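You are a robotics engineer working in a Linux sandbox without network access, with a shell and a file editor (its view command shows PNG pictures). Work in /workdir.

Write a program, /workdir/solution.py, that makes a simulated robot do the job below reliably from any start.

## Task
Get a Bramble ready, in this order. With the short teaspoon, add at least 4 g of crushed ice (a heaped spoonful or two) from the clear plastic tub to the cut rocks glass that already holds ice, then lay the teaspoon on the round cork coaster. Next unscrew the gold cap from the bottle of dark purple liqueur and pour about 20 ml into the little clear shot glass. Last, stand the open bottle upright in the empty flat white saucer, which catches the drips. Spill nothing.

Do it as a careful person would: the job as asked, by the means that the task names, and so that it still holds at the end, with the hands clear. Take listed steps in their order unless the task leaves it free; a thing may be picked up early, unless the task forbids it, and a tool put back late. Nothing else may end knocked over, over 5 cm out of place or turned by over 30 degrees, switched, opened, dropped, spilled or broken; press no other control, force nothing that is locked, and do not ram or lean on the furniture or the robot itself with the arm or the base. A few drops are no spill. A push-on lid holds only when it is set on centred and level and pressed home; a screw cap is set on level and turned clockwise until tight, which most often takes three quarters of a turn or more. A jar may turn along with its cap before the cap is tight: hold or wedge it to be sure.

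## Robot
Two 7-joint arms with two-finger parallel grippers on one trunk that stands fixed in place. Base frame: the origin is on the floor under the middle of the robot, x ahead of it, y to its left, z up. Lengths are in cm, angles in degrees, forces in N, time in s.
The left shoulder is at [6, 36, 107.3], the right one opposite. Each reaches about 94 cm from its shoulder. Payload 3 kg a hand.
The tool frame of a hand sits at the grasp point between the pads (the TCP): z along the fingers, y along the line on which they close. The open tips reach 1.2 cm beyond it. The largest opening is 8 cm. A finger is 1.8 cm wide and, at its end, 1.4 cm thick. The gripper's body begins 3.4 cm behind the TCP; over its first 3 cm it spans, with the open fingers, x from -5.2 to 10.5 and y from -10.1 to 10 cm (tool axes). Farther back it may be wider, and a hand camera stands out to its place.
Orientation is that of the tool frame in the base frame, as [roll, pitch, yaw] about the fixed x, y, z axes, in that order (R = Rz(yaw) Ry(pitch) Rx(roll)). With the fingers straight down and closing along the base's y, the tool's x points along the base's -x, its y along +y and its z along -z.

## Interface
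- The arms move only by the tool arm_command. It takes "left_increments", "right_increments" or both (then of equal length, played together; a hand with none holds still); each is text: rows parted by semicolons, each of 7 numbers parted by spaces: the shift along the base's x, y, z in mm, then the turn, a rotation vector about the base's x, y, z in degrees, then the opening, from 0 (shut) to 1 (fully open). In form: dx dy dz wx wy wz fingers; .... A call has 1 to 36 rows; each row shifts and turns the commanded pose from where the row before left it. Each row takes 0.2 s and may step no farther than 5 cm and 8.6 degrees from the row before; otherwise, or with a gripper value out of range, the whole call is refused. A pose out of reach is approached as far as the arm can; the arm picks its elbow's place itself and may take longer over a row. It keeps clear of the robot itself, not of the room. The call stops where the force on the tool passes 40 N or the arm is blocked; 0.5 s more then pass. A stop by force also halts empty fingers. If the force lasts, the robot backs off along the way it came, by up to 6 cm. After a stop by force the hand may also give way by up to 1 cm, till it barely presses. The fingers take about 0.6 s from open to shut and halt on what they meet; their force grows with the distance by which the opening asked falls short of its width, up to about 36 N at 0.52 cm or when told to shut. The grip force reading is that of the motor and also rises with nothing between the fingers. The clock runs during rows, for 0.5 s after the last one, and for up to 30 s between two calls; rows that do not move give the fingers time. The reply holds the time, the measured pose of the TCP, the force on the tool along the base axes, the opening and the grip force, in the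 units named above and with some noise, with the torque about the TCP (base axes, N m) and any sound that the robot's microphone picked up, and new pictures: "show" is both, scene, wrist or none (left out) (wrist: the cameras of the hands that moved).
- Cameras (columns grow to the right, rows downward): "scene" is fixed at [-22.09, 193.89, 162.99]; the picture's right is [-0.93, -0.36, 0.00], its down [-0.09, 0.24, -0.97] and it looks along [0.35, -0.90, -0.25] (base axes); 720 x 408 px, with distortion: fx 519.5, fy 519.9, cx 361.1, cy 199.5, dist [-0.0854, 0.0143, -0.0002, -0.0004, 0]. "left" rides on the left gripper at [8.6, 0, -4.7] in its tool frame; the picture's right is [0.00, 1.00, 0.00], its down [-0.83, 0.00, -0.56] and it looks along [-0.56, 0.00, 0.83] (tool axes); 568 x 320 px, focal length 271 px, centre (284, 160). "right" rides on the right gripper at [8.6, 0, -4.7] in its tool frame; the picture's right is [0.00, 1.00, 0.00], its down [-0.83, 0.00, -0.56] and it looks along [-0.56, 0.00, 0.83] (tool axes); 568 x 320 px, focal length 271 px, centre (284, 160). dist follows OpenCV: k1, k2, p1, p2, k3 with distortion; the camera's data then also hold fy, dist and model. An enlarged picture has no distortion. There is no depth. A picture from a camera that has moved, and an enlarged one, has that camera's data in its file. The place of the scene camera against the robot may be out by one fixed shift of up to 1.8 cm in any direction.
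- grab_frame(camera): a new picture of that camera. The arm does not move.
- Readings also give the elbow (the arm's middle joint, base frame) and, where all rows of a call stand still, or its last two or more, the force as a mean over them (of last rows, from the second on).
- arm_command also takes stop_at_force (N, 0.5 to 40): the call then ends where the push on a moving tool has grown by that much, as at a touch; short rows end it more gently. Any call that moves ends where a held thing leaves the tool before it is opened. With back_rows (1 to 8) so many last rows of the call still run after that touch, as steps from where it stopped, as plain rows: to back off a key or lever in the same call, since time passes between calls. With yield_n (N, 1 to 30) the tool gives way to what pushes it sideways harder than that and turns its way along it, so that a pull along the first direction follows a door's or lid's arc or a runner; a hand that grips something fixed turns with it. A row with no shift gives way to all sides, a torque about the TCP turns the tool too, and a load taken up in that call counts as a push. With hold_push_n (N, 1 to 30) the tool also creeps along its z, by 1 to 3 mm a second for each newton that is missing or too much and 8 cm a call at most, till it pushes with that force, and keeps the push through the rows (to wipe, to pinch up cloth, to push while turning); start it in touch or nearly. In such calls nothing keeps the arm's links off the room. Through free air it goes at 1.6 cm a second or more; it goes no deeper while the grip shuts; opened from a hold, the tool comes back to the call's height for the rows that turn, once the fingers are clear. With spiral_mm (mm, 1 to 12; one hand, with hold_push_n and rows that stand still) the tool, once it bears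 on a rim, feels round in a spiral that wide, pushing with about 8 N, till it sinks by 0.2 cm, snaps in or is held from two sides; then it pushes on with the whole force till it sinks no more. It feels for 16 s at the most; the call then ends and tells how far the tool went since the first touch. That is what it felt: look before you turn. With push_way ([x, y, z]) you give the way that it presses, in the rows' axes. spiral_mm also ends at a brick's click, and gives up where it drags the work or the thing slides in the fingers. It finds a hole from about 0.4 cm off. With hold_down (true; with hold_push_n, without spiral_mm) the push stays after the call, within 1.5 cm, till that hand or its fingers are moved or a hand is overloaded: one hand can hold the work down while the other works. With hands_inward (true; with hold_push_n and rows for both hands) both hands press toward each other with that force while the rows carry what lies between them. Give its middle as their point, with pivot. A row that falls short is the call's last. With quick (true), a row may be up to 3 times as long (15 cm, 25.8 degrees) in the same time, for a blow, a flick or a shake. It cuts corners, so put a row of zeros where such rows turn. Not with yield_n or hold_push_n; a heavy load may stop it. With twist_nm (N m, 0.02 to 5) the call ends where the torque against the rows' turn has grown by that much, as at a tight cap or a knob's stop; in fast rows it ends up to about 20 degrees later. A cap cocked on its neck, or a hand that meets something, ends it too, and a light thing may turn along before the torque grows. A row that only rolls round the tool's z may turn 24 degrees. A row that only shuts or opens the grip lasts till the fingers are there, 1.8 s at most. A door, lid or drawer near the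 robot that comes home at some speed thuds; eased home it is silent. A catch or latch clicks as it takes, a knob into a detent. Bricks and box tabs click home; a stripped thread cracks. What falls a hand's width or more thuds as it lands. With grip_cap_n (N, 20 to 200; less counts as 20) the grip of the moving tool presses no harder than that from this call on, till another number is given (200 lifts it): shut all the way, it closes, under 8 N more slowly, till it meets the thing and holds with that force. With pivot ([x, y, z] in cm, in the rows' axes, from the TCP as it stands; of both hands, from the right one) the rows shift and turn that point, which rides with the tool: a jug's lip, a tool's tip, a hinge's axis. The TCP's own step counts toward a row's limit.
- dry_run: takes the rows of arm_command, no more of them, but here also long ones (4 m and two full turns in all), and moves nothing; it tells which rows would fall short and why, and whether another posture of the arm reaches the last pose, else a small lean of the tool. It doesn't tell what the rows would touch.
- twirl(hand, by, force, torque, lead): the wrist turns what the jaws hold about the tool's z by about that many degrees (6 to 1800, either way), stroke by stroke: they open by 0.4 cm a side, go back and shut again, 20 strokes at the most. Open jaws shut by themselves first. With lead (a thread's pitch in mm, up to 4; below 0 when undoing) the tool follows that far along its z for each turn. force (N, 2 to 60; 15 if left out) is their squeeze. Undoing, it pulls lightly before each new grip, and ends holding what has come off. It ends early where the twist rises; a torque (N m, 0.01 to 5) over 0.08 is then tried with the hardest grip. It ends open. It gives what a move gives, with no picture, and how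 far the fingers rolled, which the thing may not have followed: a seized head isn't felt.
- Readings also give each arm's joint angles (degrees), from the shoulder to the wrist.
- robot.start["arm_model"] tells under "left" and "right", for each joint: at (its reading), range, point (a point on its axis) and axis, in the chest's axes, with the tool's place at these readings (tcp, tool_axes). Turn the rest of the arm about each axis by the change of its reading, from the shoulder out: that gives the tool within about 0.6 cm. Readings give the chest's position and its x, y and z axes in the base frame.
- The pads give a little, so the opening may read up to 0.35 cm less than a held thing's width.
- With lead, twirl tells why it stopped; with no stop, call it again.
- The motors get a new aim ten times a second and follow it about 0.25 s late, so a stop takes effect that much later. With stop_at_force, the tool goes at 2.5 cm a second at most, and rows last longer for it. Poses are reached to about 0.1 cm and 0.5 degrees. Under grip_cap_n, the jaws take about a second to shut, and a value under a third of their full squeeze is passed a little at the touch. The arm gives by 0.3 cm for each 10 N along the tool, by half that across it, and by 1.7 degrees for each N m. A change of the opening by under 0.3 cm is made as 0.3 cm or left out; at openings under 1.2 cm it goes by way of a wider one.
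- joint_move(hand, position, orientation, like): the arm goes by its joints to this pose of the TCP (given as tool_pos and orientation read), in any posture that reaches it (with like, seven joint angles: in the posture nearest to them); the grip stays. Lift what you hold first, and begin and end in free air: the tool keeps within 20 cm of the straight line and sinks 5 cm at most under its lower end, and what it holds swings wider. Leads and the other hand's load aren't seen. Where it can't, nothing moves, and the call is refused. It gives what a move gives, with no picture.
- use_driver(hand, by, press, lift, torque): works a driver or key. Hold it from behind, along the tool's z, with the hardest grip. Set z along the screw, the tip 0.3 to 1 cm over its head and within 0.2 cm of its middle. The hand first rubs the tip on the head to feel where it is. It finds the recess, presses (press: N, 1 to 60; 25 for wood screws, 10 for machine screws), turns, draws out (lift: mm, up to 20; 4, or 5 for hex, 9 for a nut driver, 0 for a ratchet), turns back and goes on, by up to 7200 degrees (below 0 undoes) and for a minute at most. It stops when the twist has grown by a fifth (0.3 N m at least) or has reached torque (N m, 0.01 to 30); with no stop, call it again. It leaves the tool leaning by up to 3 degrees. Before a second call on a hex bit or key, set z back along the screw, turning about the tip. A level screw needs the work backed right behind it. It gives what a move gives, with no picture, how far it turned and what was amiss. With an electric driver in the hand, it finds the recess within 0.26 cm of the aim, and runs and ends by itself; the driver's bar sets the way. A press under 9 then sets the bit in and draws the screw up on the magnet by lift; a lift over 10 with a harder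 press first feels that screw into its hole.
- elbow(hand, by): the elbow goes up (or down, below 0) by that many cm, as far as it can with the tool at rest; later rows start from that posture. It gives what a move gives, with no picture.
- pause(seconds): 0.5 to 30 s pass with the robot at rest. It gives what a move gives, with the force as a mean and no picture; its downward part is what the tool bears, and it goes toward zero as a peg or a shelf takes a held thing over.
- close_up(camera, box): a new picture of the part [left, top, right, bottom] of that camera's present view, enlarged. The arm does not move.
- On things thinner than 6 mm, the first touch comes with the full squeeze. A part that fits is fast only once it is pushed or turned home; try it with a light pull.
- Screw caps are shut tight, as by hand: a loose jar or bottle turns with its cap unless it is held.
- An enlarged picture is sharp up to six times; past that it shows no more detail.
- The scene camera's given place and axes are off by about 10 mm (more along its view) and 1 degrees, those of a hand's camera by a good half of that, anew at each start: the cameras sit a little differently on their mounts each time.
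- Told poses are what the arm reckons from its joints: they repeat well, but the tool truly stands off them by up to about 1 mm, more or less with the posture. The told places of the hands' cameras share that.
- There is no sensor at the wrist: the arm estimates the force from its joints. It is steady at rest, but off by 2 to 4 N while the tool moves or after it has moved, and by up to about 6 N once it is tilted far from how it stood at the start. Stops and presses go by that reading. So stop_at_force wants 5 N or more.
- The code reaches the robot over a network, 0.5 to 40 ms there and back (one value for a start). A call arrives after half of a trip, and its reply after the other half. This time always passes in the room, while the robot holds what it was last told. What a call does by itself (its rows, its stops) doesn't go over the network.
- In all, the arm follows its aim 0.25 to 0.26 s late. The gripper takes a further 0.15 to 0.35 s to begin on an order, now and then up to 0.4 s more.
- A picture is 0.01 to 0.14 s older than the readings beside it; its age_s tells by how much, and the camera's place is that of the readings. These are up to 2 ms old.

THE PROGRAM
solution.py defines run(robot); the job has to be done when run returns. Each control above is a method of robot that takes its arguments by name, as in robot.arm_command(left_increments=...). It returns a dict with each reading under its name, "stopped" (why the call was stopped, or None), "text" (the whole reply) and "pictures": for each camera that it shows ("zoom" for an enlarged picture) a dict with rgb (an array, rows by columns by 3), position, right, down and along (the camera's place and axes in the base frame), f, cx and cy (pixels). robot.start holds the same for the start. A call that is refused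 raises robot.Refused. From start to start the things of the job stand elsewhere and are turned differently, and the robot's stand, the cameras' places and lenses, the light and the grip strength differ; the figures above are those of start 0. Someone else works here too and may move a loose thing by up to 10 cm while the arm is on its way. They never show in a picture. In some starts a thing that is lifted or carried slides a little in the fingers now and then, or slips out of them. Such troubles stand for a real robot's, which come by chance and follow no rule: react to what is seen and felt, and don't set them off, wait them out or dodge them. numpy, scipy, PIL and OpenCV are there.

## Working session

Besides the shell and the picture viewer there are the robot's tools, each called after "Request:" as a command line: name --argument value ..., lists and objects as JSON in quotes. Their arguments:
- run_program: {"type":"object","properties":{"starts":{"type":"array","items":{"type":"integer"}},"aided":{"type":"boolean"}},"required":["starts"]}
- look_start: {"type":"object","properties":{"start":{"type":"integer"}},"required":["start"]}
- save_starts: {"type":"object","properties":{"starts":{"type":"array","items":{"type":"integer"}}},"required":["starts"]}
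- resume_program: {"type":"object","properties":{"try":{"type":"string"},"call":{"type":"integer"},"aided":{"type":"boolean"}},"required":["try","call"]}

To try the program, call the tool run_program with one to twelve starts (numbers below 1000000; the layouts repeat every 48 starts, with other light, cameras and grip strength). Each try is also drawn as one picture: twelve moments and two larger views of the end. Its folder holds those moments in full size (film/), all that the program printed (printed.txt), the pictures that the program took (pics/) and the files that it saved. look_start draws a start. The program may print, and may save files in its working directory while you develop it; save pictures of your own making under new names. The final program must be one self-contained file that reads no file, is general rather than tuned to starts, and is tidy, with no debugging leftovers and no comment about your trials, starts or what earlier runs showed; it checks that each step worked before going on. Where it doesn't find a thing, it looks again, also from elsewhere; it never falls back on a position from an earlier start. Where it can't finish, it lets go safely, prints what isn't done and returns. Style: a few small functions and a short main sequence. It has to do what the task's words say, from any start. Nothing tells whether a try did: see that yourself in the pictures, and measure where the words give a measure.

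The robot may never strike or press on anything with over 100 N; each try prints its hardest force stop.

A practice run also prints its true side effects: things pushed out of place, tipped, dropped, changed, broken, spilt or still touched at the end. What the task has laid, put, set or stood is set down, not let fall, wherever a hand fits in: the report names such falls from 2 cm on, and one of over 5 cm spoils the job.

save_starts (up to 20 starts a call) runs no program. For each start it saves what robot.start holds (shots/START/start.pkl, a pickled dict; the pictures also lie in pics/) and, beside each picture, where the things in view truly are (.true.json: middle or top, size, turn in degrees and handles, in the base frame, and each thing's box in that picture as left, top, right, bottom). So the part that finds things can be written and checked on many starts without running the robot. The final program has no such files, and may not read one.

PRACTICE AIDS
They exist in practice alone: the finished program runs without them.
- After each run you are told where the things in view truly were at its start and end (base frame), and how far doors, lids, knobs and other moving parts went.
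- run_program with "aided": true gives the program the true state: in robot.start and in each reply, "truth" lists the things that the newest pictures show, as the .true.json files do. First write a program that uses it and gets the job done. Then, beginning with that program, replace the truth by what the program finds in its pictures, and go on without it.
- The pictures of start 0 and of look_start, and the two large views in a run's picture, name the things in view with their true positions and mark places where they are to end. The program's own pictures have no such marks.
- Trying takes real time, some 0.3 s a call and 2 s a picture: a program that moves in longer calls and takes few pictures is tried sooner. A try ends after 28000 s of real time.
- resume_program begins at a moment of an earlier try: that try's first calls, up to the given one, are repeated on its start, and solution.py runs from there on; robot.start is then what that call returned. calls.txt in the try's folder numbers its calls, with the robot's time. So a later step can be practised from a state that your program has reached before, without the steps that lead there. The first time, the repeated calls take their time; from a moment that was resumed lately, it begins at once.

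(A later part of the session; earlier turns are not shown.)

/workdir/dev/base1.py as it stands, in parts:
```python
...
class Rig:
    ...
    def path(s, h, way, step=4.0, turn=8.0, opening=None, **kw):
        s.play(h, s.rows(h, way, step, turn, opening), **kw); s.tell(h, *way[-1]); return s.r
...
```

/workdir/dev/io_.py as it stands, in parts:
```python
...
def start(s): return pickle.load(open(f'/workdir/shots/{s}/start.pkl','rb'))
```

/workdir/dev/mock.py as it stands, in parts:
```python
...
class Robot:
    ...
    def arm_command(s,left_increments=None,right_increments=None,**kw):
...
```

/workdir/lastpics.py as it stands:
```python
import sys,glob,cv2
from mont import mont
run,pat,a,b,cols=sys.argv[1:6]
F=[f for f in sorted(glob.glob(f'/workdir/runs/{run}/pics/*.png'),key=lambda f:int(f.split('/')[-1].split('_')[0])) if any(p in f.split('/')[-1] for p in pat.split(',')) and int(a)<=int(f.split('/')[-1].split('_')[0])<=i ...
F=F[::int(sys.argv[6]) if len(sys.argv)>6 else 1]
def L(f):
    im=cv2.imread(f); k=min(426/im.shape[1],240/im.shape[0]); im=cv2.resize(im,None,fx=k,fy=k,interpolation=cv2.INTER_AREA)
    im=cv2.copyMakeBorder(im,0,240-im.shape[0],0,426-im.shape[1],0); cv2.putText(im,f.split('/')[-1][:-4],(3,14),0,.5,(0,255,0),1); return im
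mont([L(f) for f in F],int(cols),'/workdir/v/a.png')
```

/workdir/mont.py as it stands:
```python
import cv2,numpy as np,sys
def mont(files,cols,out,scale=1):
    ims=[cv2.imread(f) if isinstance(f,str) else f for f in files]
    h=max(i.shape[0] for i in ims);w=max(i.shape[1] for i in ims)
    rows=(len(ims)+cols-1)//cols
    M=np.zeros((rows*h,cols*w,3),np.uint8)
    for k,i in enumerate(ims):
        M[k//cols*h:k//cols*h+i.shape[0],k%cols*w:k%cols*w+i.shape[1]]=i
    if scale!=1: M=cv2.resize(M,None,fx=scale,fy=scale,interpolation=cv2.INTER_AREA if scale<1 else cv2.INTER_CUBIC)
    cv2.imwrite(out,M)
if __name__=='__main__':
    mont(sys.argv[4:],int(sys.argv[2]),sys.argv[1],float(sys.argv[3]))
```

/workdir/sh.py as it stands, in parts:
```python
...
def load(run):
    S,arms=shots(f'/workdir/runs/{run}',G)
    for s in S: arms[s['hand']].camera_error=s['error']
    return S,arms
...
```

```bash
cd /workdir && ls runs/047_start101/pics | grep png | tr '\n' ' ' | cut -c1-2500; echo; cat t93.py; cat dev/res2.py; cat build.sh build_aided.sh; sed -n 1,60p dev/spy.py
```

```text
000_left.png 000_right.png 000_scene.png 001_left.png 002_right.png 007_left.png 011_left.png 016_left.png 024_right.png 028_right.png 033_right.png 041_left.png 051_left.png 052_zoom.png 055_zoom.png 063_left.png 065_left.png 074_left.png 081_left.png 083_left.png 091_left.png 115_left.png 117_left.png 125_left.png 143_left.png 159_left.png 160_zoom.png 162_zoom.png 170_left.png 172_left.png 179_left.png 185_left.png 192_left.png 194_left.png 201_left.png 202_left.png 207_left.png 210_left.png 216_left.png 219_left.png 225_left.png 227_left.png 231_left.png 234_left.png 241_left.png 243_left.png 249_left.png 250_left.png 264_right.png 266_right.png 268_right.png 299_right.png 301_right.png 303_right.png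 316_left.png 318_left.png 332_left.png 342_left.png 354_left.png 372_left.png 383_left.png 384_zoom.png 394_zoom.png 396_zoom.png 397_zoom.png 399_zoom.png 401_zoom.png 403_zoom.png 405_zoom.png 407_zoom.png 409_zoom.png 411_zoom.png 413_zoom.png 415_zoom.png 417_zoom.png 419_zoom.png 421_zoom.png 423_zoom.png 425_zoom.png 427_zoom.png 445_left.png 456_left.png 457_zoom.png 467_zoom.png 469_zoom.png 470_zoom.png 472_zoom.png 474_zoom.png 476_zoom.png 478_zoom.png 480_zoom.png 482_zoom.png 484_zoom.png 486_zoom.png 488_zoom.png 490_zoom.png 492_zoom.png 494_zoom.png 496_zoom.png 498_zoom.png 500_zoom.png 502_zoom.png 504_zoom.png 506_zoom.png 508_zoom.png 510_zoom.png 512_zoom.png 514_zoom.png 516_zoom.png 519_zoom.png 521_zoom.png 523_zoom.png 525_zoom.png 527_zoom.png 529_zoom.png 531_zoom.png 534_zoom.png 547_left.png 553_right.png 554_left.png 

import json,glob
from sh import *
S,arms=load('044_start75'); s=[x for x in S if x['hand']=='left'][-1]; P0=s['P']
import copy
for f in sorted(glob.glob('/workdir/runs/045_start75/pics/*left.png')):
    d=json.load(open(f[:-4]+'.json')); d=d.get('camera',d)
    P=copy.copy(P0); P.rgb=cv2.imread(f)[:,:,::-1].copy(); P.focal=d['f']; P.middle=np.array([d['cx'],d['cy']])
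    P.told=np.array(d['position']),np.array([d['right'],d['down'],d['along']]); P.tool=P.told[1].T@CAMERA_AXES; P.in_front=np.zeros((0,4))
    print(f[-12:],P.told[0],*[np.round(x,2) for x in locate([P],'cap',(66.05,38.26,0),(2,1.5))],*[np.round(x,2) for x in locate([P],'cap',(66.05,38.26,0),(12,12),share=.9)])


import pickle
def resumed(robot):
    s=pickle.load(open('/workdir/v/state2.pkl','rb')); st=pickle.load(open('/workdir/shots/%d/start.pkl'%s['start'],'rb'))
    class R:
        start={**st}; Refused=robot.Refused
        def __getattr__(s,n): return getattr(robot,n)
    bar=Bar(R()); bar.reading=robot.pause(seconds=0.5)
    for a,l in zip(bar.arms,s['loads']): a.held,a.hold,a.opening=l
    bar.places,bar.edge,bar.clutter=s['places'],s['edge'],s['clutter']
    return bar,[a for a in bar.arms if a.name==s['arm']][0]
cat dev/p1_motion.py dev/p2_camera.py dev/p2b_vision.py dev/p2c_looks.py dev/p3_job.py > solution.py
cat dev/p1_motion.py dev/p2_camera.py dev/p2b_vision.py dev/p2c_looks.py dev/p3_job.py dev/trace.py dev/spy.py > solution.py


import json as _json, pickle as _pickle
NAMES={'teaspoon':'teaspoon','ice tub':'tub','cut rocks glass':'rocks glass','spare coaster':'coaster','blackberry liqueur bottle':'bottle','shot glass':'shot glass','lemon slice dish':'saucer','lid':'cap'}
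TRUTH={}; SEEN=set(); SHOTS=[]; BAR=[]; LOG=open('log.txt','w'); CALLS=[0]
def log(*a): print(*a,file=LOG,flush=True)
def say(*a): print(*a); log(*a)
class Spy:
    def __init__(s,robot):
        s.robot=robot; s.start=robot.start; s.Refused=robot.Refused; s.last=robot.start; s.note(robot.start)
    def note(s,r):
        SEEN.clear()
        for t in r.get('truth',[]):
            n=NAMES.get(t['name'])
            if n:
                old=TRUTH.get(n); SEEN.add(n)
                if old and not old.get('held') and not any(a.held==n for a in BAR[0].arms) and apart(old['centre'],t['centre'])>.8 and n!='cap':
                    say('  ** MOVED',n,np.array(old['centre']),'->',np.array(t['centre']),'yaw',old['yaw'],t['yaw'],'tilt',t['tilt'],'t',old['t'],s.last.get('time'))
                TRUTH[n]=dict(t,t=s.last.get('time'))
        for a in BAR[0].arms if BAR else ():
            if a.held in TRUTH: TRUTH[a.held]['held']=True
    def __getattr__(s,name):
        def call(**k):
            r=getattr(s.robot,name)(**k); CALLS[0]+=1
            if 'time' in r: s.last=r
            s.note(r)
            if r.get('stopped'): (log if 'as much as was asked' in r['stopped'] or name=='twirl' else say)('  stop:',name,r['stopped'][:160],'t',r['time'],[f.name for f in _tb.extract_stack()][-6:-3])
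            for key in r:
                if 'sound' in key or 'heard' in key: say('  SOUND',r[key],r.get('time'))
            if name in('grab_frame','close_up'):
                pic=list(r['pictures'].values())[0]; a=[a for a in BAR[0].arms if a.name==k['camera']][0]
                who=[f.name for f in _tb.extract_stack()][-8:-2]
                SHOTS.append(dict(pic={**pic,'rgb':cv2.imencode('.png',pic['rgb'])[1]},kind=name,hand=a.name,pose=a.pose,q=a.read('joint angles'),width=float(a.read('width')),held=a.held,hold=a.hold,other=(a.other.pose,a.other.held,a.other.hold),tag=who[-2] if who[-1] in('snapshot','close_up') else who[-1],who=who,truth={n:dict(t) for n,t in TRUTH.items()},seen=set(SEEN),places=dict(BAR[0].places),edge=BAR[0].edge,time=s.last['time'],error=a.camera_error.copy(),call=CALLS[0]))
            return r
        return call
def true_place(n):
    t=TRUTH[n]; return (t['centre'][0],t['centre'][1],t['yaw'] if n in('tub','teaspoon') else 0)
def miss(n,p):
    if n not in TRUTH: return 0,0
    t=true_place(n); return apart(t,p),(swing(t[2],p[2]) if n=='teaspoon' else min(swing(t[2],p[2]),swing(t[2]+180,p[2])) if n=='tub' else 0)
_locate=locate; SC=[]
def locate(P,name,*a,**k):
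    r=_locate(P,name,*a,**k); SC.append(r[1]); return r
_sight=sight
def sight(picture,name,around=None):
    SC.clear(); r=_sight(picture,name,around); d,y=miss(name,BAR[0].places[name])
    (say if not r or d>.8 or y>6 else log)('  sight',name,picture.arm.name,r,'miss %.1f/%.0f'%(d,y),['%.2f'%s for s in SC],'shot',len(SHOTS)-1,'t',BAR[0].reading['time']); return r
_match=match; MS=[]
def match(*a,**k):
    r=_match(*a,**k); MS.append(r[1]); return r
_refit=refit
def refit(holder,picture,name,*a):
    def off():
        t=TRUTH[holder.held]; p,A=holder.load_pose; return A.T@(np.array(t['centre'])-p-A@[0,0,11.15 if name=='neck' else SHAPES[holder.held][3]/2]),t['tilt']-np.degrees(np.arccos(min(1,A[2,2])))
    h=holder.hold; o=off(); _refit(holder,picture,name,*a); r=h is not holder.hold; n=off()
    (say if not r or holder.held in SEEN and (abs(n[1])>7 or np.linalg.norm(n[0])>.7 or np.linalg.norm(o[0])>.9) else log)('  refit',name,r,'off %s %.0f -> %s %.0f'%(*o,*n),holder.held in SEEN,'w',holder.read('width'),'shot',len(SHOTS)-1,'%.2f %.2f'%tuple(MS[-2:]))
_lower=lower_bottle
def lower_bottle(*a):
    r=_lower(*a); NOTES.append('slid %.1f'%r); return r
_spoonfuls=spoonfuls; NOTES=[]
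```

```bash
cd /workdir && for r in runs/047_start*; do n=$(grep -n twirl $r/calls.txt | tail -1 | cut -d: -f1); echo $r $n $(sed -n "$n,$((n+12))p" $r/calls.txt | awk '{print $1":"$4}' | tr '\n' ' '); done; ls runs/047_start101; cat runs/047_start101/printed.txt
```

```text
runs/047_start100 191 191:twirl 192:arm_command 193:dry_run 194:arm_command 195:arm_command 196:arm_command 197:arm_command 198:arm_command 199:arm_command 200:grab_frame 201:dry_run 202:arm_command 203:joint_move
runs/047_start101 286 286:twirl 287:arm_command 288:dry_run 289:arm_command 290:arm_command 291:arm_command 292:arm_command 293:arm_command 294:arm_command 295:grab_frame 296:dry_run 297:arm_command 298:joint_move
runs/047_start102 281 281:twirl 282:arm_command 283:dry_run 284:arm_command 285:arm_command 286:arm_command 287:arm_command 288:arm_command 289:arm_command 290:grab_frame 291:dry_run 292:arm_command 293:joint_move
runs/047_start103 209 209:twirl 210:arm_command 211:dry_run 212:arm_command 213:arm_command 214:arm_command 215:arm_command 216:arm_command 217:arm_command 218:arm_command 219:grab_frame 220:dry_run 221:arm_command
runs/047_start104 194 194:twirl 195:arm_command 196:dry_run 197:arm_command 198:joint_move 199:dry_run 200:arm_command 201:dry_run 202:arm_command 203:arm_command 204:joint_move 205:dry_run 206:arm_command
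runs/047_start105 195 195:twirl 196:arm_command 197:dry_run 198:arm_command 199:arm_command 200:arm_command 201:arm_command 202:arm_command 203:arm_command 204:grab_frame 205:dry_run 206:arm_command 207:joint_move
runs/047_start106 189 189:twirl 190:arm_command 191:dry_run 192:arm_command 193:arm_command 194:arm_command 195:arm_command 196:arm_command 197:arm_command 198:grab_frame 199:dry_run 200:arm_command 201:joint_move
runs/047_start107 162 162:twirl 163:arm_command 164:dry_run 165:arm_command 166:arm_command 167:arm_command 168:arm_command 169:arm_command 170:arm_command 171:grab_frame 172:dry_run 173:arm_command 174:joint_move
runs/047_start108 232 232:twirl 233:arm_command 234:dry_run 235:arm_command 236:arm_command 237:arm_command 238:arm_command 239:arm_command 240:arm_command 241:arm_command 242:grab_frame 243:dry_run 244:arm_command
runs/047_start97 191 191:twirl 192:arm_command 193:dry_run 194:arm_command 195:arm_command 196:arm_command 197:arm_command 198:arm_command 199:arm_command 200:grab_frame 201:dry_run 202:arm_command 203:joint_move
runs/047_start98 162 162:twirl 163:arm_command 164:dry_run 165:arm_command 166:arm_command 167:arm_command 168:arm_command 169:arm_command 170:arm_command 171:grab_frame 172:dry_run 173:arm_command 174:joint_move
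runs/047_start99 177 177:twirl 178:arm_command 179:dry_run 180:arm_command 181:arm_command 182:arm_command 183:arm_command 184:arm_command 185:arm_command 186:grab_frame 187:dry_run 188:arm_command 189:joint_move
calls.txt
film
film.png
pics
printed.txt
solution.py
Setback: the left arm did not get there: stopped in row 4 (left hand): the held thing left the tool; the commanded pose is now the measured one.
Setback: the bottle has slid in the fingers.
Setback: the shot glass is not under the bottle.
Setback: the shot glass has been moved.
Done: the ice is in, and 22 ml are poured.
```

```bash
cd /workdir && cat > t94.py <<'E'
import json,glob,cv2,numpy as np,sys,os
out=[]
for r in sorted(glob.glob('runs/047_start*')+glob.glob('runs/046_start*')):
    calls=[l.split() for l in open(r+'/calls.txt') if l[0].isdigit()]
    tw=[i for i,c in enumerate(calls) if c[3]=='twirl'][-1]
    shots=[i for i,c in enumerate(calls) if c[3] in('grab_frame','close_up')]
    k=[j for j,i in enumerate(shots) if i>tw][0]
    pics=sorted(f for f in glob.glob(r+'/pics/*.png') if not os.path.basename(f).startswith('000'))
    f=pics[k]; im=cv2.imread(f); cv2.putText(im,f[5:],(5,20),0,.6,(0,0,255),2); out.append(cv2.resize(im,(426,240)))
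    print(f,len(shots),len(pics))
while len(out)%4: out.append(out[0]*0)
cv2.imwrite('v/a.png',np.vstack([np.hstack(out[i:i+4]) for i in range(0,len(out),4)]))
E
python3 t94.py
```

```text
runs/046_start44/pics/202_left.png 81 81
runs/046_start45/pics/199_left.png 84 84
runs/046_start46/pics/251_left.png 93 93
runs/046_start47/pics/198_left.png 85 85
runs/046_start85/pics/250_left.png 88 88
runs/046_start86/pics/230_left.png 83 83
runs/046_start87/pics/215_left.png 85 85
runs/046_start88/pics/237_left.png 88 88
runs/046_start89/pics/267_left.png 93 93
runs/046_start90/pics/230_left.png 98 98
runs/046_start91/pics/199_left.png 82 82
runs/046_start96/pics/214_left.png 88 88
runs/047_start100/pics/231_left.png 87 87
runs/047_start101/pics/332_left.png 117 117
runs/047_start102/pics/326_left.png 106 106
runs/047_start103/pics/252_left.png 89 89
runs/047_start104/pics/245_left.png 83 83
runs/047_start105/pics/235_left.png 84 84
runs/047_start106/pics/231_left.png 111 111
runs/047_start107/pics/198_left.png 81 81
runs/047_start108/pics/276_left.png 96 96
runs/047_start97/pics/231_left.png 85 85
runs/047_start98/pics/199_left.png 80 80
runs/047_start99/pics/215_left.png 85 85
```

View /workdir/v/a.png

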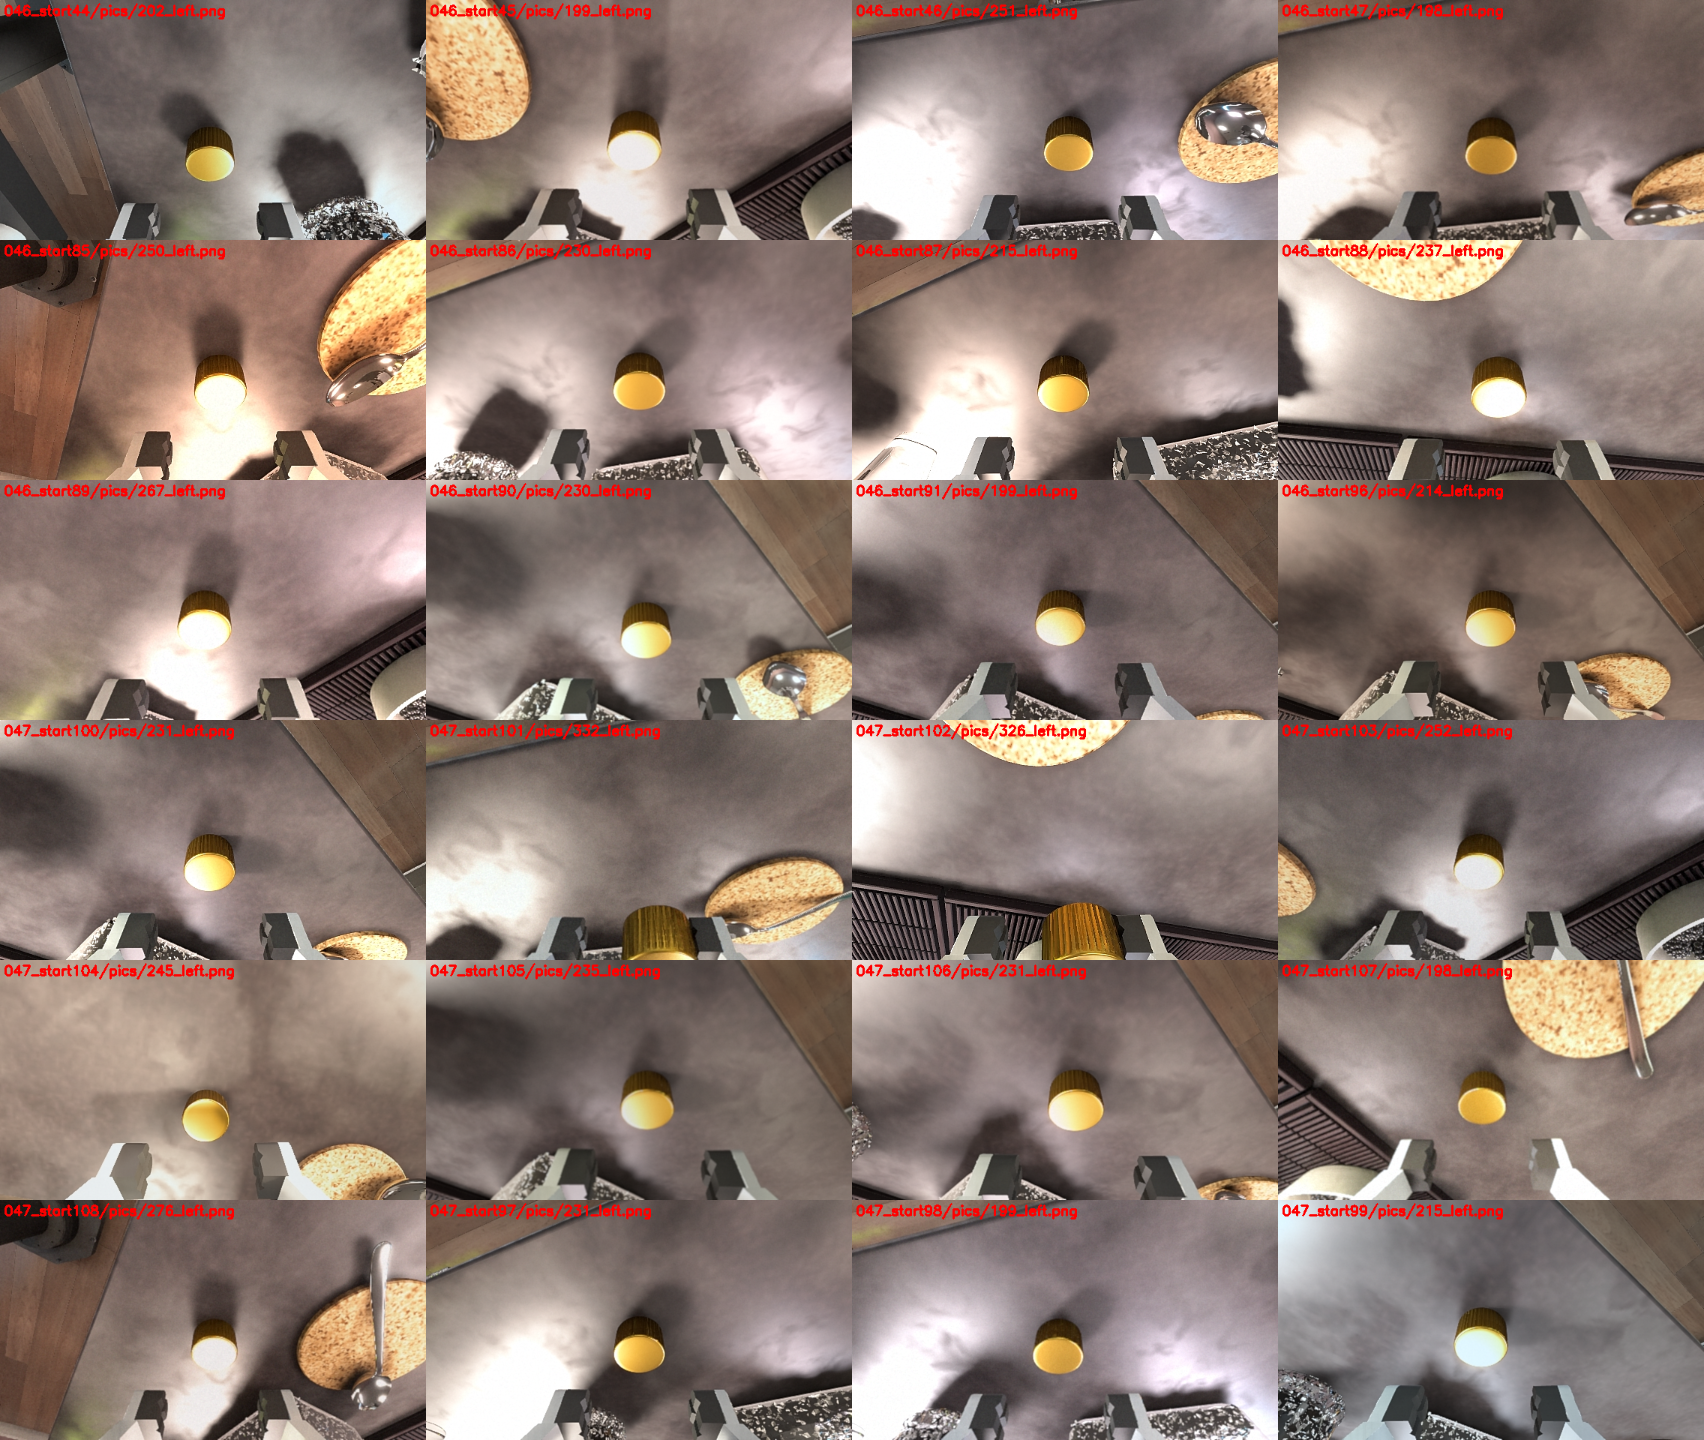

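```bash
cd /workdir && cat runs/047_start102/printed.txt; ls runs/047_start102/pics | grep png | tr '\n' ' ' | cut -c700-2500; python3 lastpics.py 047_start102 left,right 320 600 4; cp v/a.png v/b.png; python3 lastpics.py 047_start108 left 150 200 4; cp v/a.png v/c.png
```

```text
Setback: the teaspoon does not stay in one place.
Done: the ice is in, and 21 ml are poured.
left.png 278_left.png 292_right.png 294_right.png 296_right.png 310_left.png 312_left.png 326_left.png 348_left.png 349_zoom.png 358_zoom.png 360_zoom.png 361_zoom.png 363_zoom.png 365_zoom.png 367_zoom.png 369_zoom.png 371_zoom.png 373_zoom.png 375_zoom.png 378_zoom.png 380_zoom.png 382_zoom.png 384_zoom.png 386_zoom.png 388_zoom.png 390_zoom.png 392_zoom.png 394_zoom.png 396_zoom.png 398_zoom.png 400_zoom.png 402_zoom.png 404_zoom.png 406_zoom.png 408_zoom.png 410_zoom.png 412_zoom.png 414_zoom.png 416_zoom.png 418_zoom.png 420_zoom.png 422_zoom.png 424_zoom.png 426_zoom.png 428_zoom.png 430_zoom.png 432_zoom.png 434_zoom.png 437_zoom.png 439_zoom.png 441_zoom.png 444_zoom.png 457_left.png 463_right.png 464_left.png 
```

View /workdir/v/b.png

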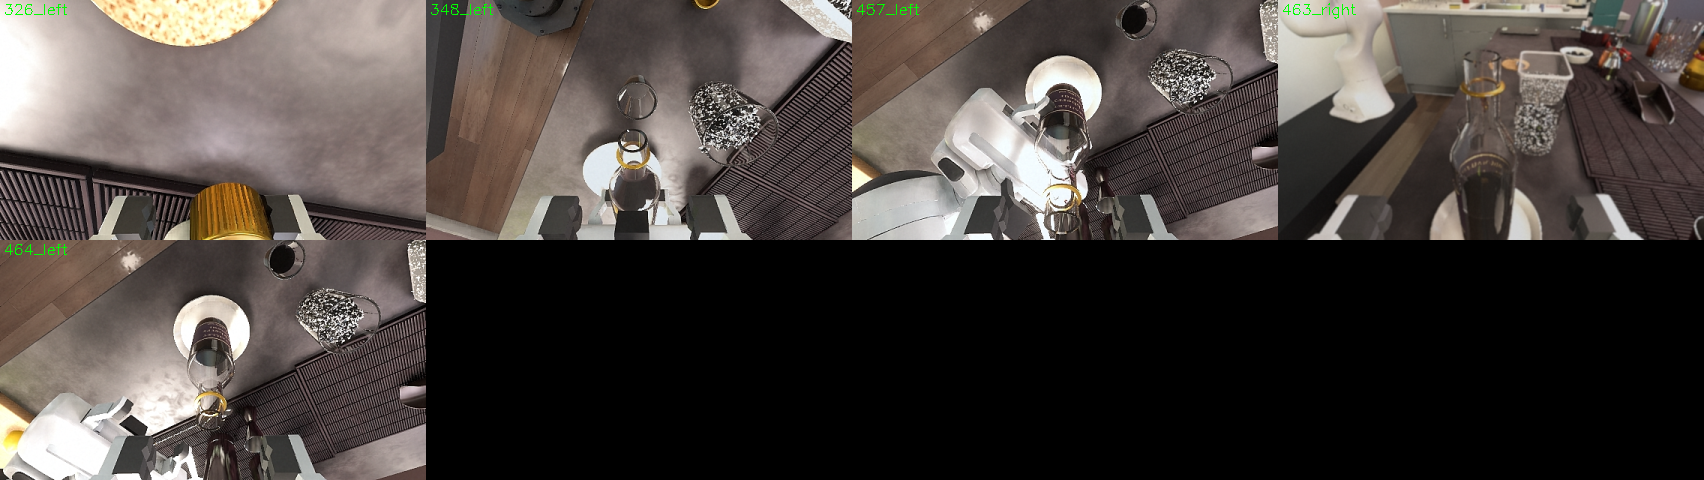

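View /workdir/runs/047_start102/film.png

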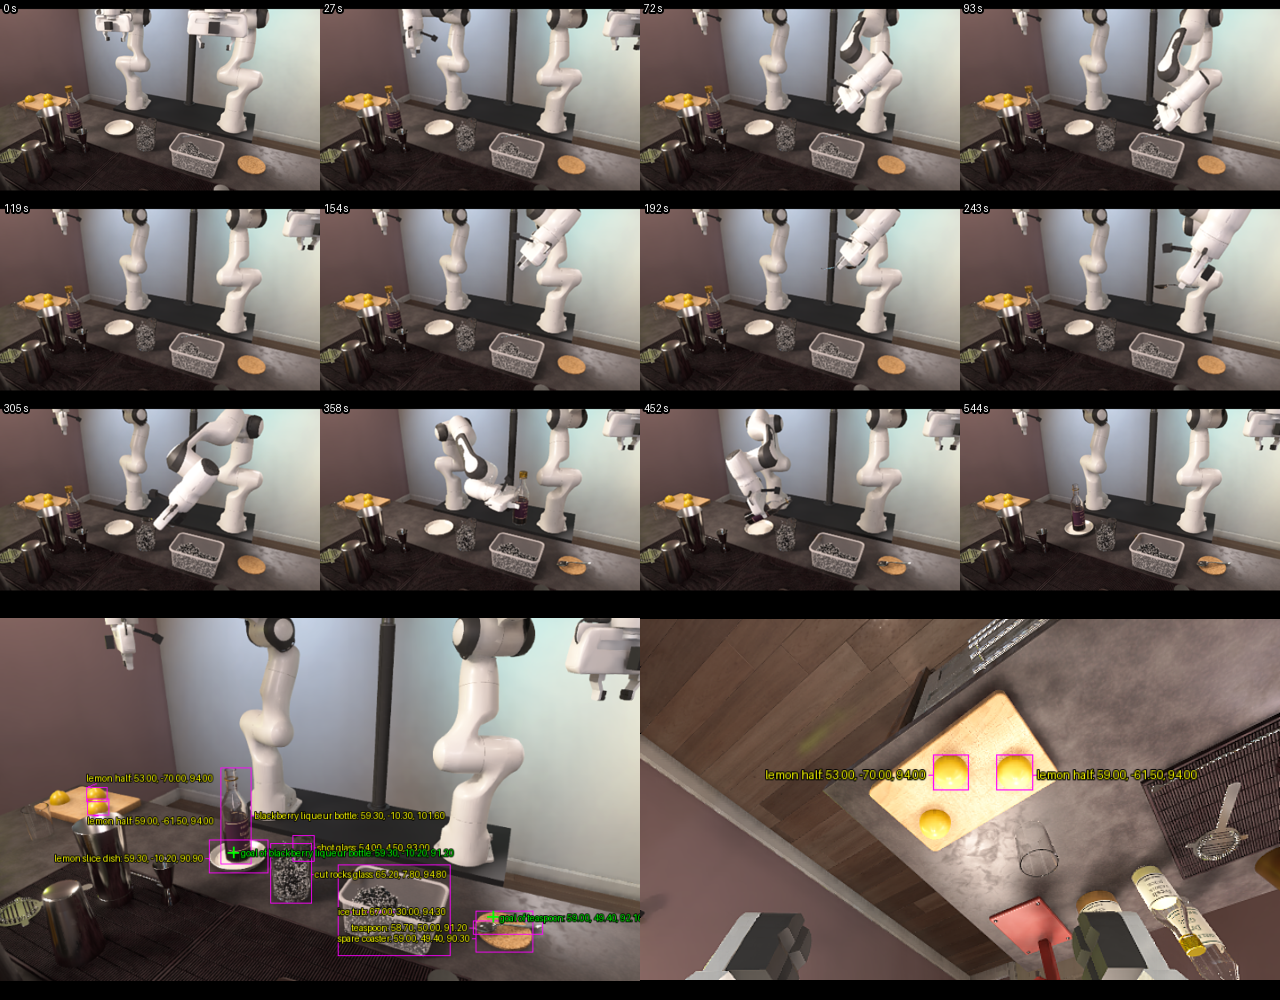

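View /workdir/v/c.png

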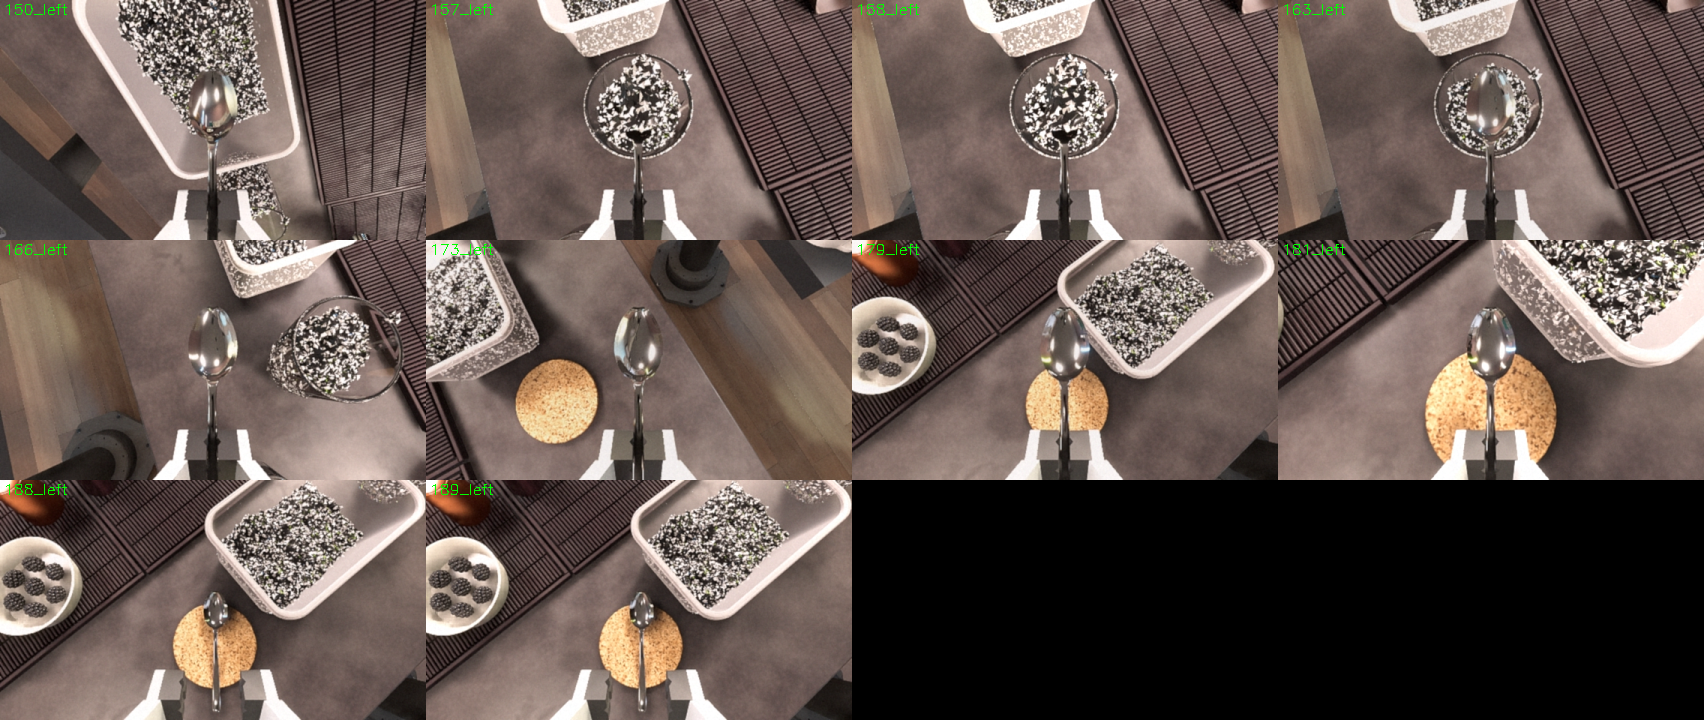

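```bash
cd /workdir && python3 - <<'E'
import cv2,numpy as np,json,glob
fs=['runs/047_start101/pics/332_left.png','runs/047_start102/pics/326_left.png','runs/047_start101/pics/342_left.png']+sorted(glob.glob('runs/045_start75/pics/*left.png'))[:5]
out=[]
for f in fs:
    im=cv2.imread(f)[170:,150:430]; im=cv2.resize(im,None,fx=2,fy=2,interpolation=cv2.INTER_CUBIC); cv2.putText(im,f[5:],(5,20),0,.6,(0,0,255),2); out.append(im)
    d=json.load(open(f[:-4]+'.json')); d=d.get('camera',d); print(f,d['position'],d['right'],d['along'])
while len(out)%3: out.append(out[0]*0)
cv2.imwrite('v/a.png',np.vstack([np.hstack(out[i:i+3]) for i in range(0,len(out),3)]))
E
cat runs/045_start75/printed.txt | cut -c1-400 | head -30; cat runs/045_start75/solution.py | tail -30; head -5 runs/047_start101/calls.txt
```

```text
runs/047_start101/pics/332_left.png [43.6, 28.96, 100.8] [0.1936, 0.9811, -0.0009] [0.551, -0.1094, -0.8273]
runs/047_start102/pics/326_left.png [60.86, 50.74, 100.78] [-0.2551, 0.9669, 0.0025] [0.5401, 0.1446, -0.8291]
runs/047_start101/pics/342_left.png [64.77, -3.14, 119.38] [0.5046, -0.8633, -0.0009] [-0.3946, -0.2298, -0.8897]
runs/045_start75/pics/281_left.png [61.49, 45.51, 96.03] [0.847, 0.5316, 0.0012] [0.2984, -0.4736, -0.8287]
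runs/045_start75/pics/282_left.png [61.48, 45.53, 95.99] [0.847, 0.5317, -0.0004] [0.2997, -0.4781, -0.8256]
runs/045_start75/pics/283_left.png [61.46, 45.51, 97.39] [0.8469, 0.5317, -0.0016] [0.2985, -0.4781, -0.826]
runs/045_start75/pics/284_left.png [61.49, 45.51, 98.95] [0.847, 0.5317, -0.0013] [0.2989, -0.4782, -0.8258]
runs/045_start75/pics/285_left.png [61.47, 45.52, 100.37] [0.8471, 0.5315, -0.0015] [0.2985, -0.478, -0.8261]
start 344.2 [66.03, 38.28, 91.23] 2.98 40.1 [([66.0, 38.3, 91.1], 0)] stopped in row 18 (left hand): the force on the tool changed by as much as was asked; the commanded pose now lies on the row's line, as far along as the tool got []
still 345.0 [66.03, 38.28, 91.23] 2.98 40.2 [([66.0, 38.3, 91.1], 0)] None []
open 346.1 [66.05, 38.26, 91.24] 4.77 0.0 [([66.8, 38.8, 91.1], 1)] None []
up 346.9 [66.04, 38.25, 92.65] 4.77 0.1 [([66.7, 38.8, 92.5], 1)] None []
up 347.6 [66.03, 38.23, 94.26] 4.77 0.2 [([66.8, 38.7, 91.0], 0)] None []
up 348.4 [66.03, 38.26, 95.67] 4.77 0.0 [([66.8, 38.7, 91.0], 0)] None []
up 349.1 [66.04, 38.28, 97.18] 4.77 0.0 [([66.8, 38.7, 91.0], 0)] None []
up 350.7 [65.98, 38.22, 116.77] 4.77 0.0 [([66.8, 38.7, 91.0], 0)] None []
import numpy as np
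def show(r,tag):
    t=[(x['centre'],x.get('tilt')) for x in r.get('truth',[]) if x['name']=='lid']
    print(tag,r['time'],r['left_tool_pos'],r['left_width'],r['left_grip_force'],t,r.get('stopped'),[l for l in r['text'].split('\n') if 'heard' in l])
def run(robot):
    show(robot.start,'start')
    show(robot.arm_command(left_increments='0 0 0 0 0 0 0',show='both'),'still')
    show(robot.arm_command(left_increments='0 0 0 0 0 0 0.6',show='both'),'open')
    for k in range(4):
        show(robot.arm_command(left_increments='0 0 15 0 0 0 0.6',show='both'),'up')
    show(robot.arm_command(left_increments=';'.join(['0 0 39 0 0 0 0.6']*5),show='both'),'up')
1 0.1 s grab_frame
2 0.1 s grab_frame
3 4.5 s joint_move
4 4.6 s dry_run
5 5.3 s arm_command
```

View /workdir/v/a.png

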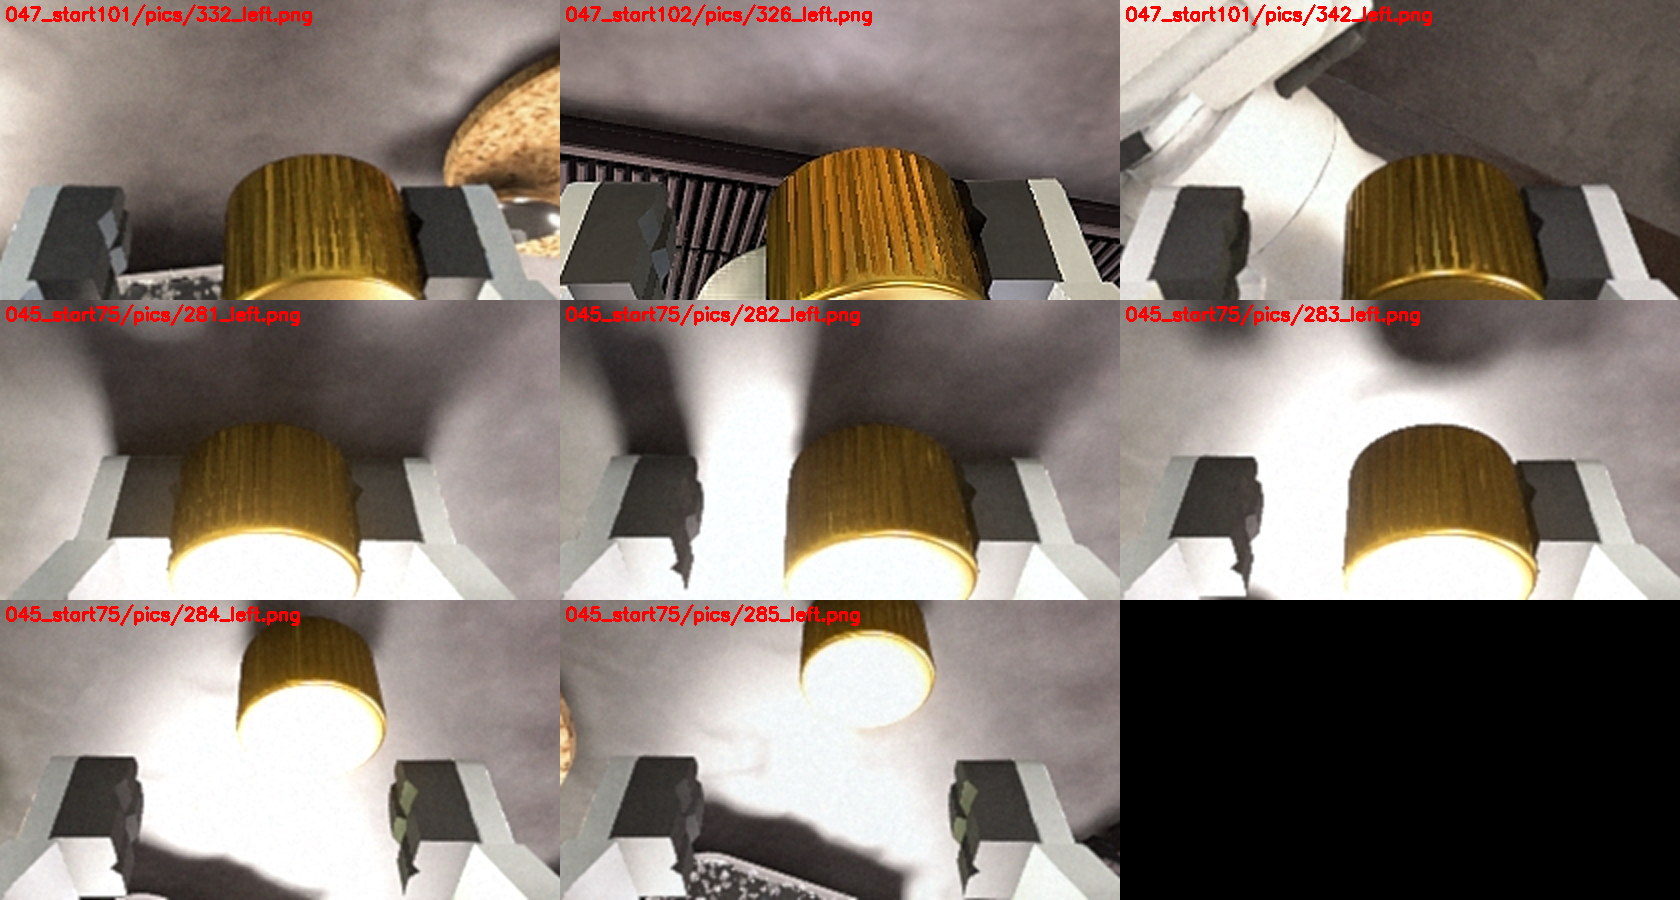

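```bash
cd /workdir && cat > t95.py <<'E'
import json,glob,numpy as np,os
for r in sorted(glob.glob('runs/047_start*')+glob.glob('runs/046_start*')):
    calls=[l.split() for l in open(r+'/calls.txt') if l[0].isdigit()]
    tw=[i for i,c in enumerate(calls) if c[3]=='twirl'][-1]
    shots=[i for i,c in enumerate(calls) if c[3] in('grab_frame','close_up')]
    k=[j for j,i in enumerate(shots) if i>tw][0]
    pics=sorted(f for f in glob.glob(r+'/pics/*.png') if not os.path.basename(f).startswith('000'))
    d=json.load(open(pics[k][:-4]+'.json')); d=d.get('camera',d)
    print(r,'tcp z at touch %.2f'%(d['position'][2]-4.7-4.8),'twirl %.1f s'%(float(calls[tw][1])-float(calls[tw-1][1])),'held %.1f'%(float(calls[shots[k]][1])-float(calls[tw][1])))
E
python3 t95.py; grep -h -i "twirl" runs/044_start*/log.txt | cut -c1-260 | head -14
```

```text
runs/046_start44 tcp z at touch 91.51 twirl 24.0 s held 22.7
runs/046_start45 tcp z at touch 91.29 twirl 24.3 s held 22.3
runs/046_start46 tcp z at touch 91.79 twirl 32.7 s held 18.3
runs/046_start47 tcp z at touch 91.23 twirl 23.6 s held 20.1
runs/046_start85 tcp z at touch 91.38 twirl 33.2 s held 22.9
runs/046_start86 tcp z at touch 91.41 twirl 24.0 s held 19.8
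runs/046_start87 tcp z at touch 91.54 twirl 23.4 s held 19.1
runs/046_start88 tcp z at touch 91.30 twirl 33.9 s held 20.7
runs/046_start89 tcp z at touch 91.78 twirl 23.0 s held 21.8
runs/046_start90 tcp z at touch 91.48 twirl 24.3 s held 19.0
runs/046_start91 tcp z at touch 91.54 twirl 23.5 s held 18.7
runs/046_start96 tcp z at touch 91.42 twirl 33.1 s held 18.2
runs/047_start100 tcp z at touch 91.56 twirl 23.7 s held 18.4
runs/047_start101 tcp z at touch 91.30 twirl 24.4 s held 19.7
runs/047_start102 tcp z at touch 91.28 twirl 23.7 s held 21.0
runs/047_start103 tcp z at touch 91.58 twirl 23.0 s held 22.0
runs/047_start104 tcp z at touch 94.61 twirl 23.8 s held 49.9
runs/047_start105 tcp z at touch 91.41 twirl 32.9 s held 18.6
runs/047_start106 tcp z at touch 91.55 twirl 32.8 s held 18.1
runs/047_start107 tcp z at touch 91.39 twirl 23.6 s held 20.7
runs/047_start108 tcp z at touch 91.66 twirl 33.4 s held 21.7
runs/047_start97 tcp z at touch 91.26 twirl 23.7 s held 20.2
runs/047_start98 tcp z at touch 91.41 twirl 23.3 s held 19.4
runs/047_start99 tcp z at touch 91.34 twirl 23.8 s held 19.7
  stop: twirl it has come off its thread and is still held t 290.5 ['persist', 'persist', 'uncap']
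  stop: twirl it has come off its thread and is still held t 245.8 ['persist', 'persist', 'uncap']
  stop: twirl it has come off its thread and is still held t 294.4 ['persist', 'persist', 'uncap']
  stop: twirl it has come off its thread and is still held t 328.4 ['persist', 'persist', 'uncap']
  stop: twirl it has come off its thread and is still held t 242.9 ['persist', 'persist', 'uncap']
  stop: twirl it has come off its thread and is still held t 246.5 ['persist', 'persist', 'uncap']
  stop: twirl it has come off its thread and is still held t 241.1 ['persist', 'persist', 'uncap']
  stop: twirl it has come off its thread and is still held t 328.0 ['persist', 'persist', 'uncap']
  stop: twirl it has come off its thread and is still held t 285.7 ['persist', 'persist', 'uncap']
  stop: twirl it has come off its thread and is still held t 250.7 ['persist', 'persist', 'uncap']
  stop: twirl it has come off its thread and is still held t 342.9 ['persist', 'persist', 'uncap']
  stop: twirl it has come off its thread and is still held t 333.2 ['persist', 'persist', 'uncap']
```

```bash
cd /workdir && cat > solution.py <<'E'
import numpy as np
from scipy.spatial.transform import Rotation as R
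S={}
def cmd(robot,rows,show=None,**k):
    if show: k['show']=show
    r=robot.arm_command(left_increments=';'.join(' '.join('%.3f'%v for v in row) for row in rows),**k); S['r']=r
    t=[x for x in r.get('truth',[]) if x['name']=='lid']
    if t and show: S['cap']=np.array(t[0]['centre']); S['tilt']=t[0].get('tilt')
    return r
def pos(): return np.array(S['r']['left_tool_pos'])
def goto(robot,p,o,n=2,show=None):
    d=(np.array(p)-pos())*10/n; return cmd(robot,[(*d,0,0,0,o)]*n,show)
def clings(robot,o=0.6):
    p=pos(); goto(robot,(p[0],p[1],92.9),o,2,'wrist'); return S['cap'][2]>91.35
def run(robot):
    S['r']=robot.start; rng=np.random.default_rng(1)
    A=R.from_euler('xyz',robot.start['left_orientation'],degrees=True).as_matrix(); X,Y=A[:,0]*(1,1,0),A[:,1]*(1,1,0)
    print(pos(),robot.start['left_width'],robot.start['left_grip_force'])
    def cure(z):
        for name in ('regrip','wide','shake','twist','regrip','shake'):
            p=pos(); goto(robot,(p[0],p[1],z+0.05),0.6)
            if name=='regrip':
                cmd(robot,[(0,0,0,0,0,0,0.36)]); cmd(robot,[(0,0,0,0,0,0,0.6)])
            if name=='wide': cmd(robot,[(0,0,0,0,0,0,1)]); cmd(robot,[(0,0,0,0,0,0,0.6)])
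            if name=='shake': cmd(robot,[(*(s*8*Y+(0,0,1)),0,0,0,0.6) for s in (1,-1)*3],quick=True)
            if name=='twist': cmd(robot,[(0,0,0,0,0,s*20,0.6) for s in (1,-1,-1,1)],quick=True)
            c=clings(robot); print('   cure',name,'still clings' if c else 'FREE',S['cap'],S['tilt'],S['r']['time'])
            if not c: return
    z=pos()[2]; cmd(robot,[(0,0,0,0,0,0,0.6)]); c=clings(robot); print('first',c,S['cap'])
    if c: cure(z)
    for k in range(30):
        z=(91.25,91.25,91.45,91.85)[k%4]; dx=rng.uniform(-.3,.3); c0=S['cap']+dx*X
        if abs(S['tilt'] or 0)>20: print('tipped'); break
        goto(robot,(c0[0],c0[1],z),0.6)
        cmd(robot,[(0,0,0,0,0,0,0)]); 
        r=cmd(robot,[(0,0,10,0,0,0,0)]+[(0,0,0,0,0,0,0)]*10+[(0,0,-5,0,0,0,0)]*2); w=r['left_width'],r['left_grip_force']
        cmd(robot,[(0,0,0,0,0,0,0.6)]); c=clings(robot); print(k,z,'dx %.2f'%dx,w,'CLINGS' if c else '-',np.round([(S['cap']-pos())@X,(S['cap']-pos())@Y],1))
        if c: cure(z)
E
```

```text
(no output)
```

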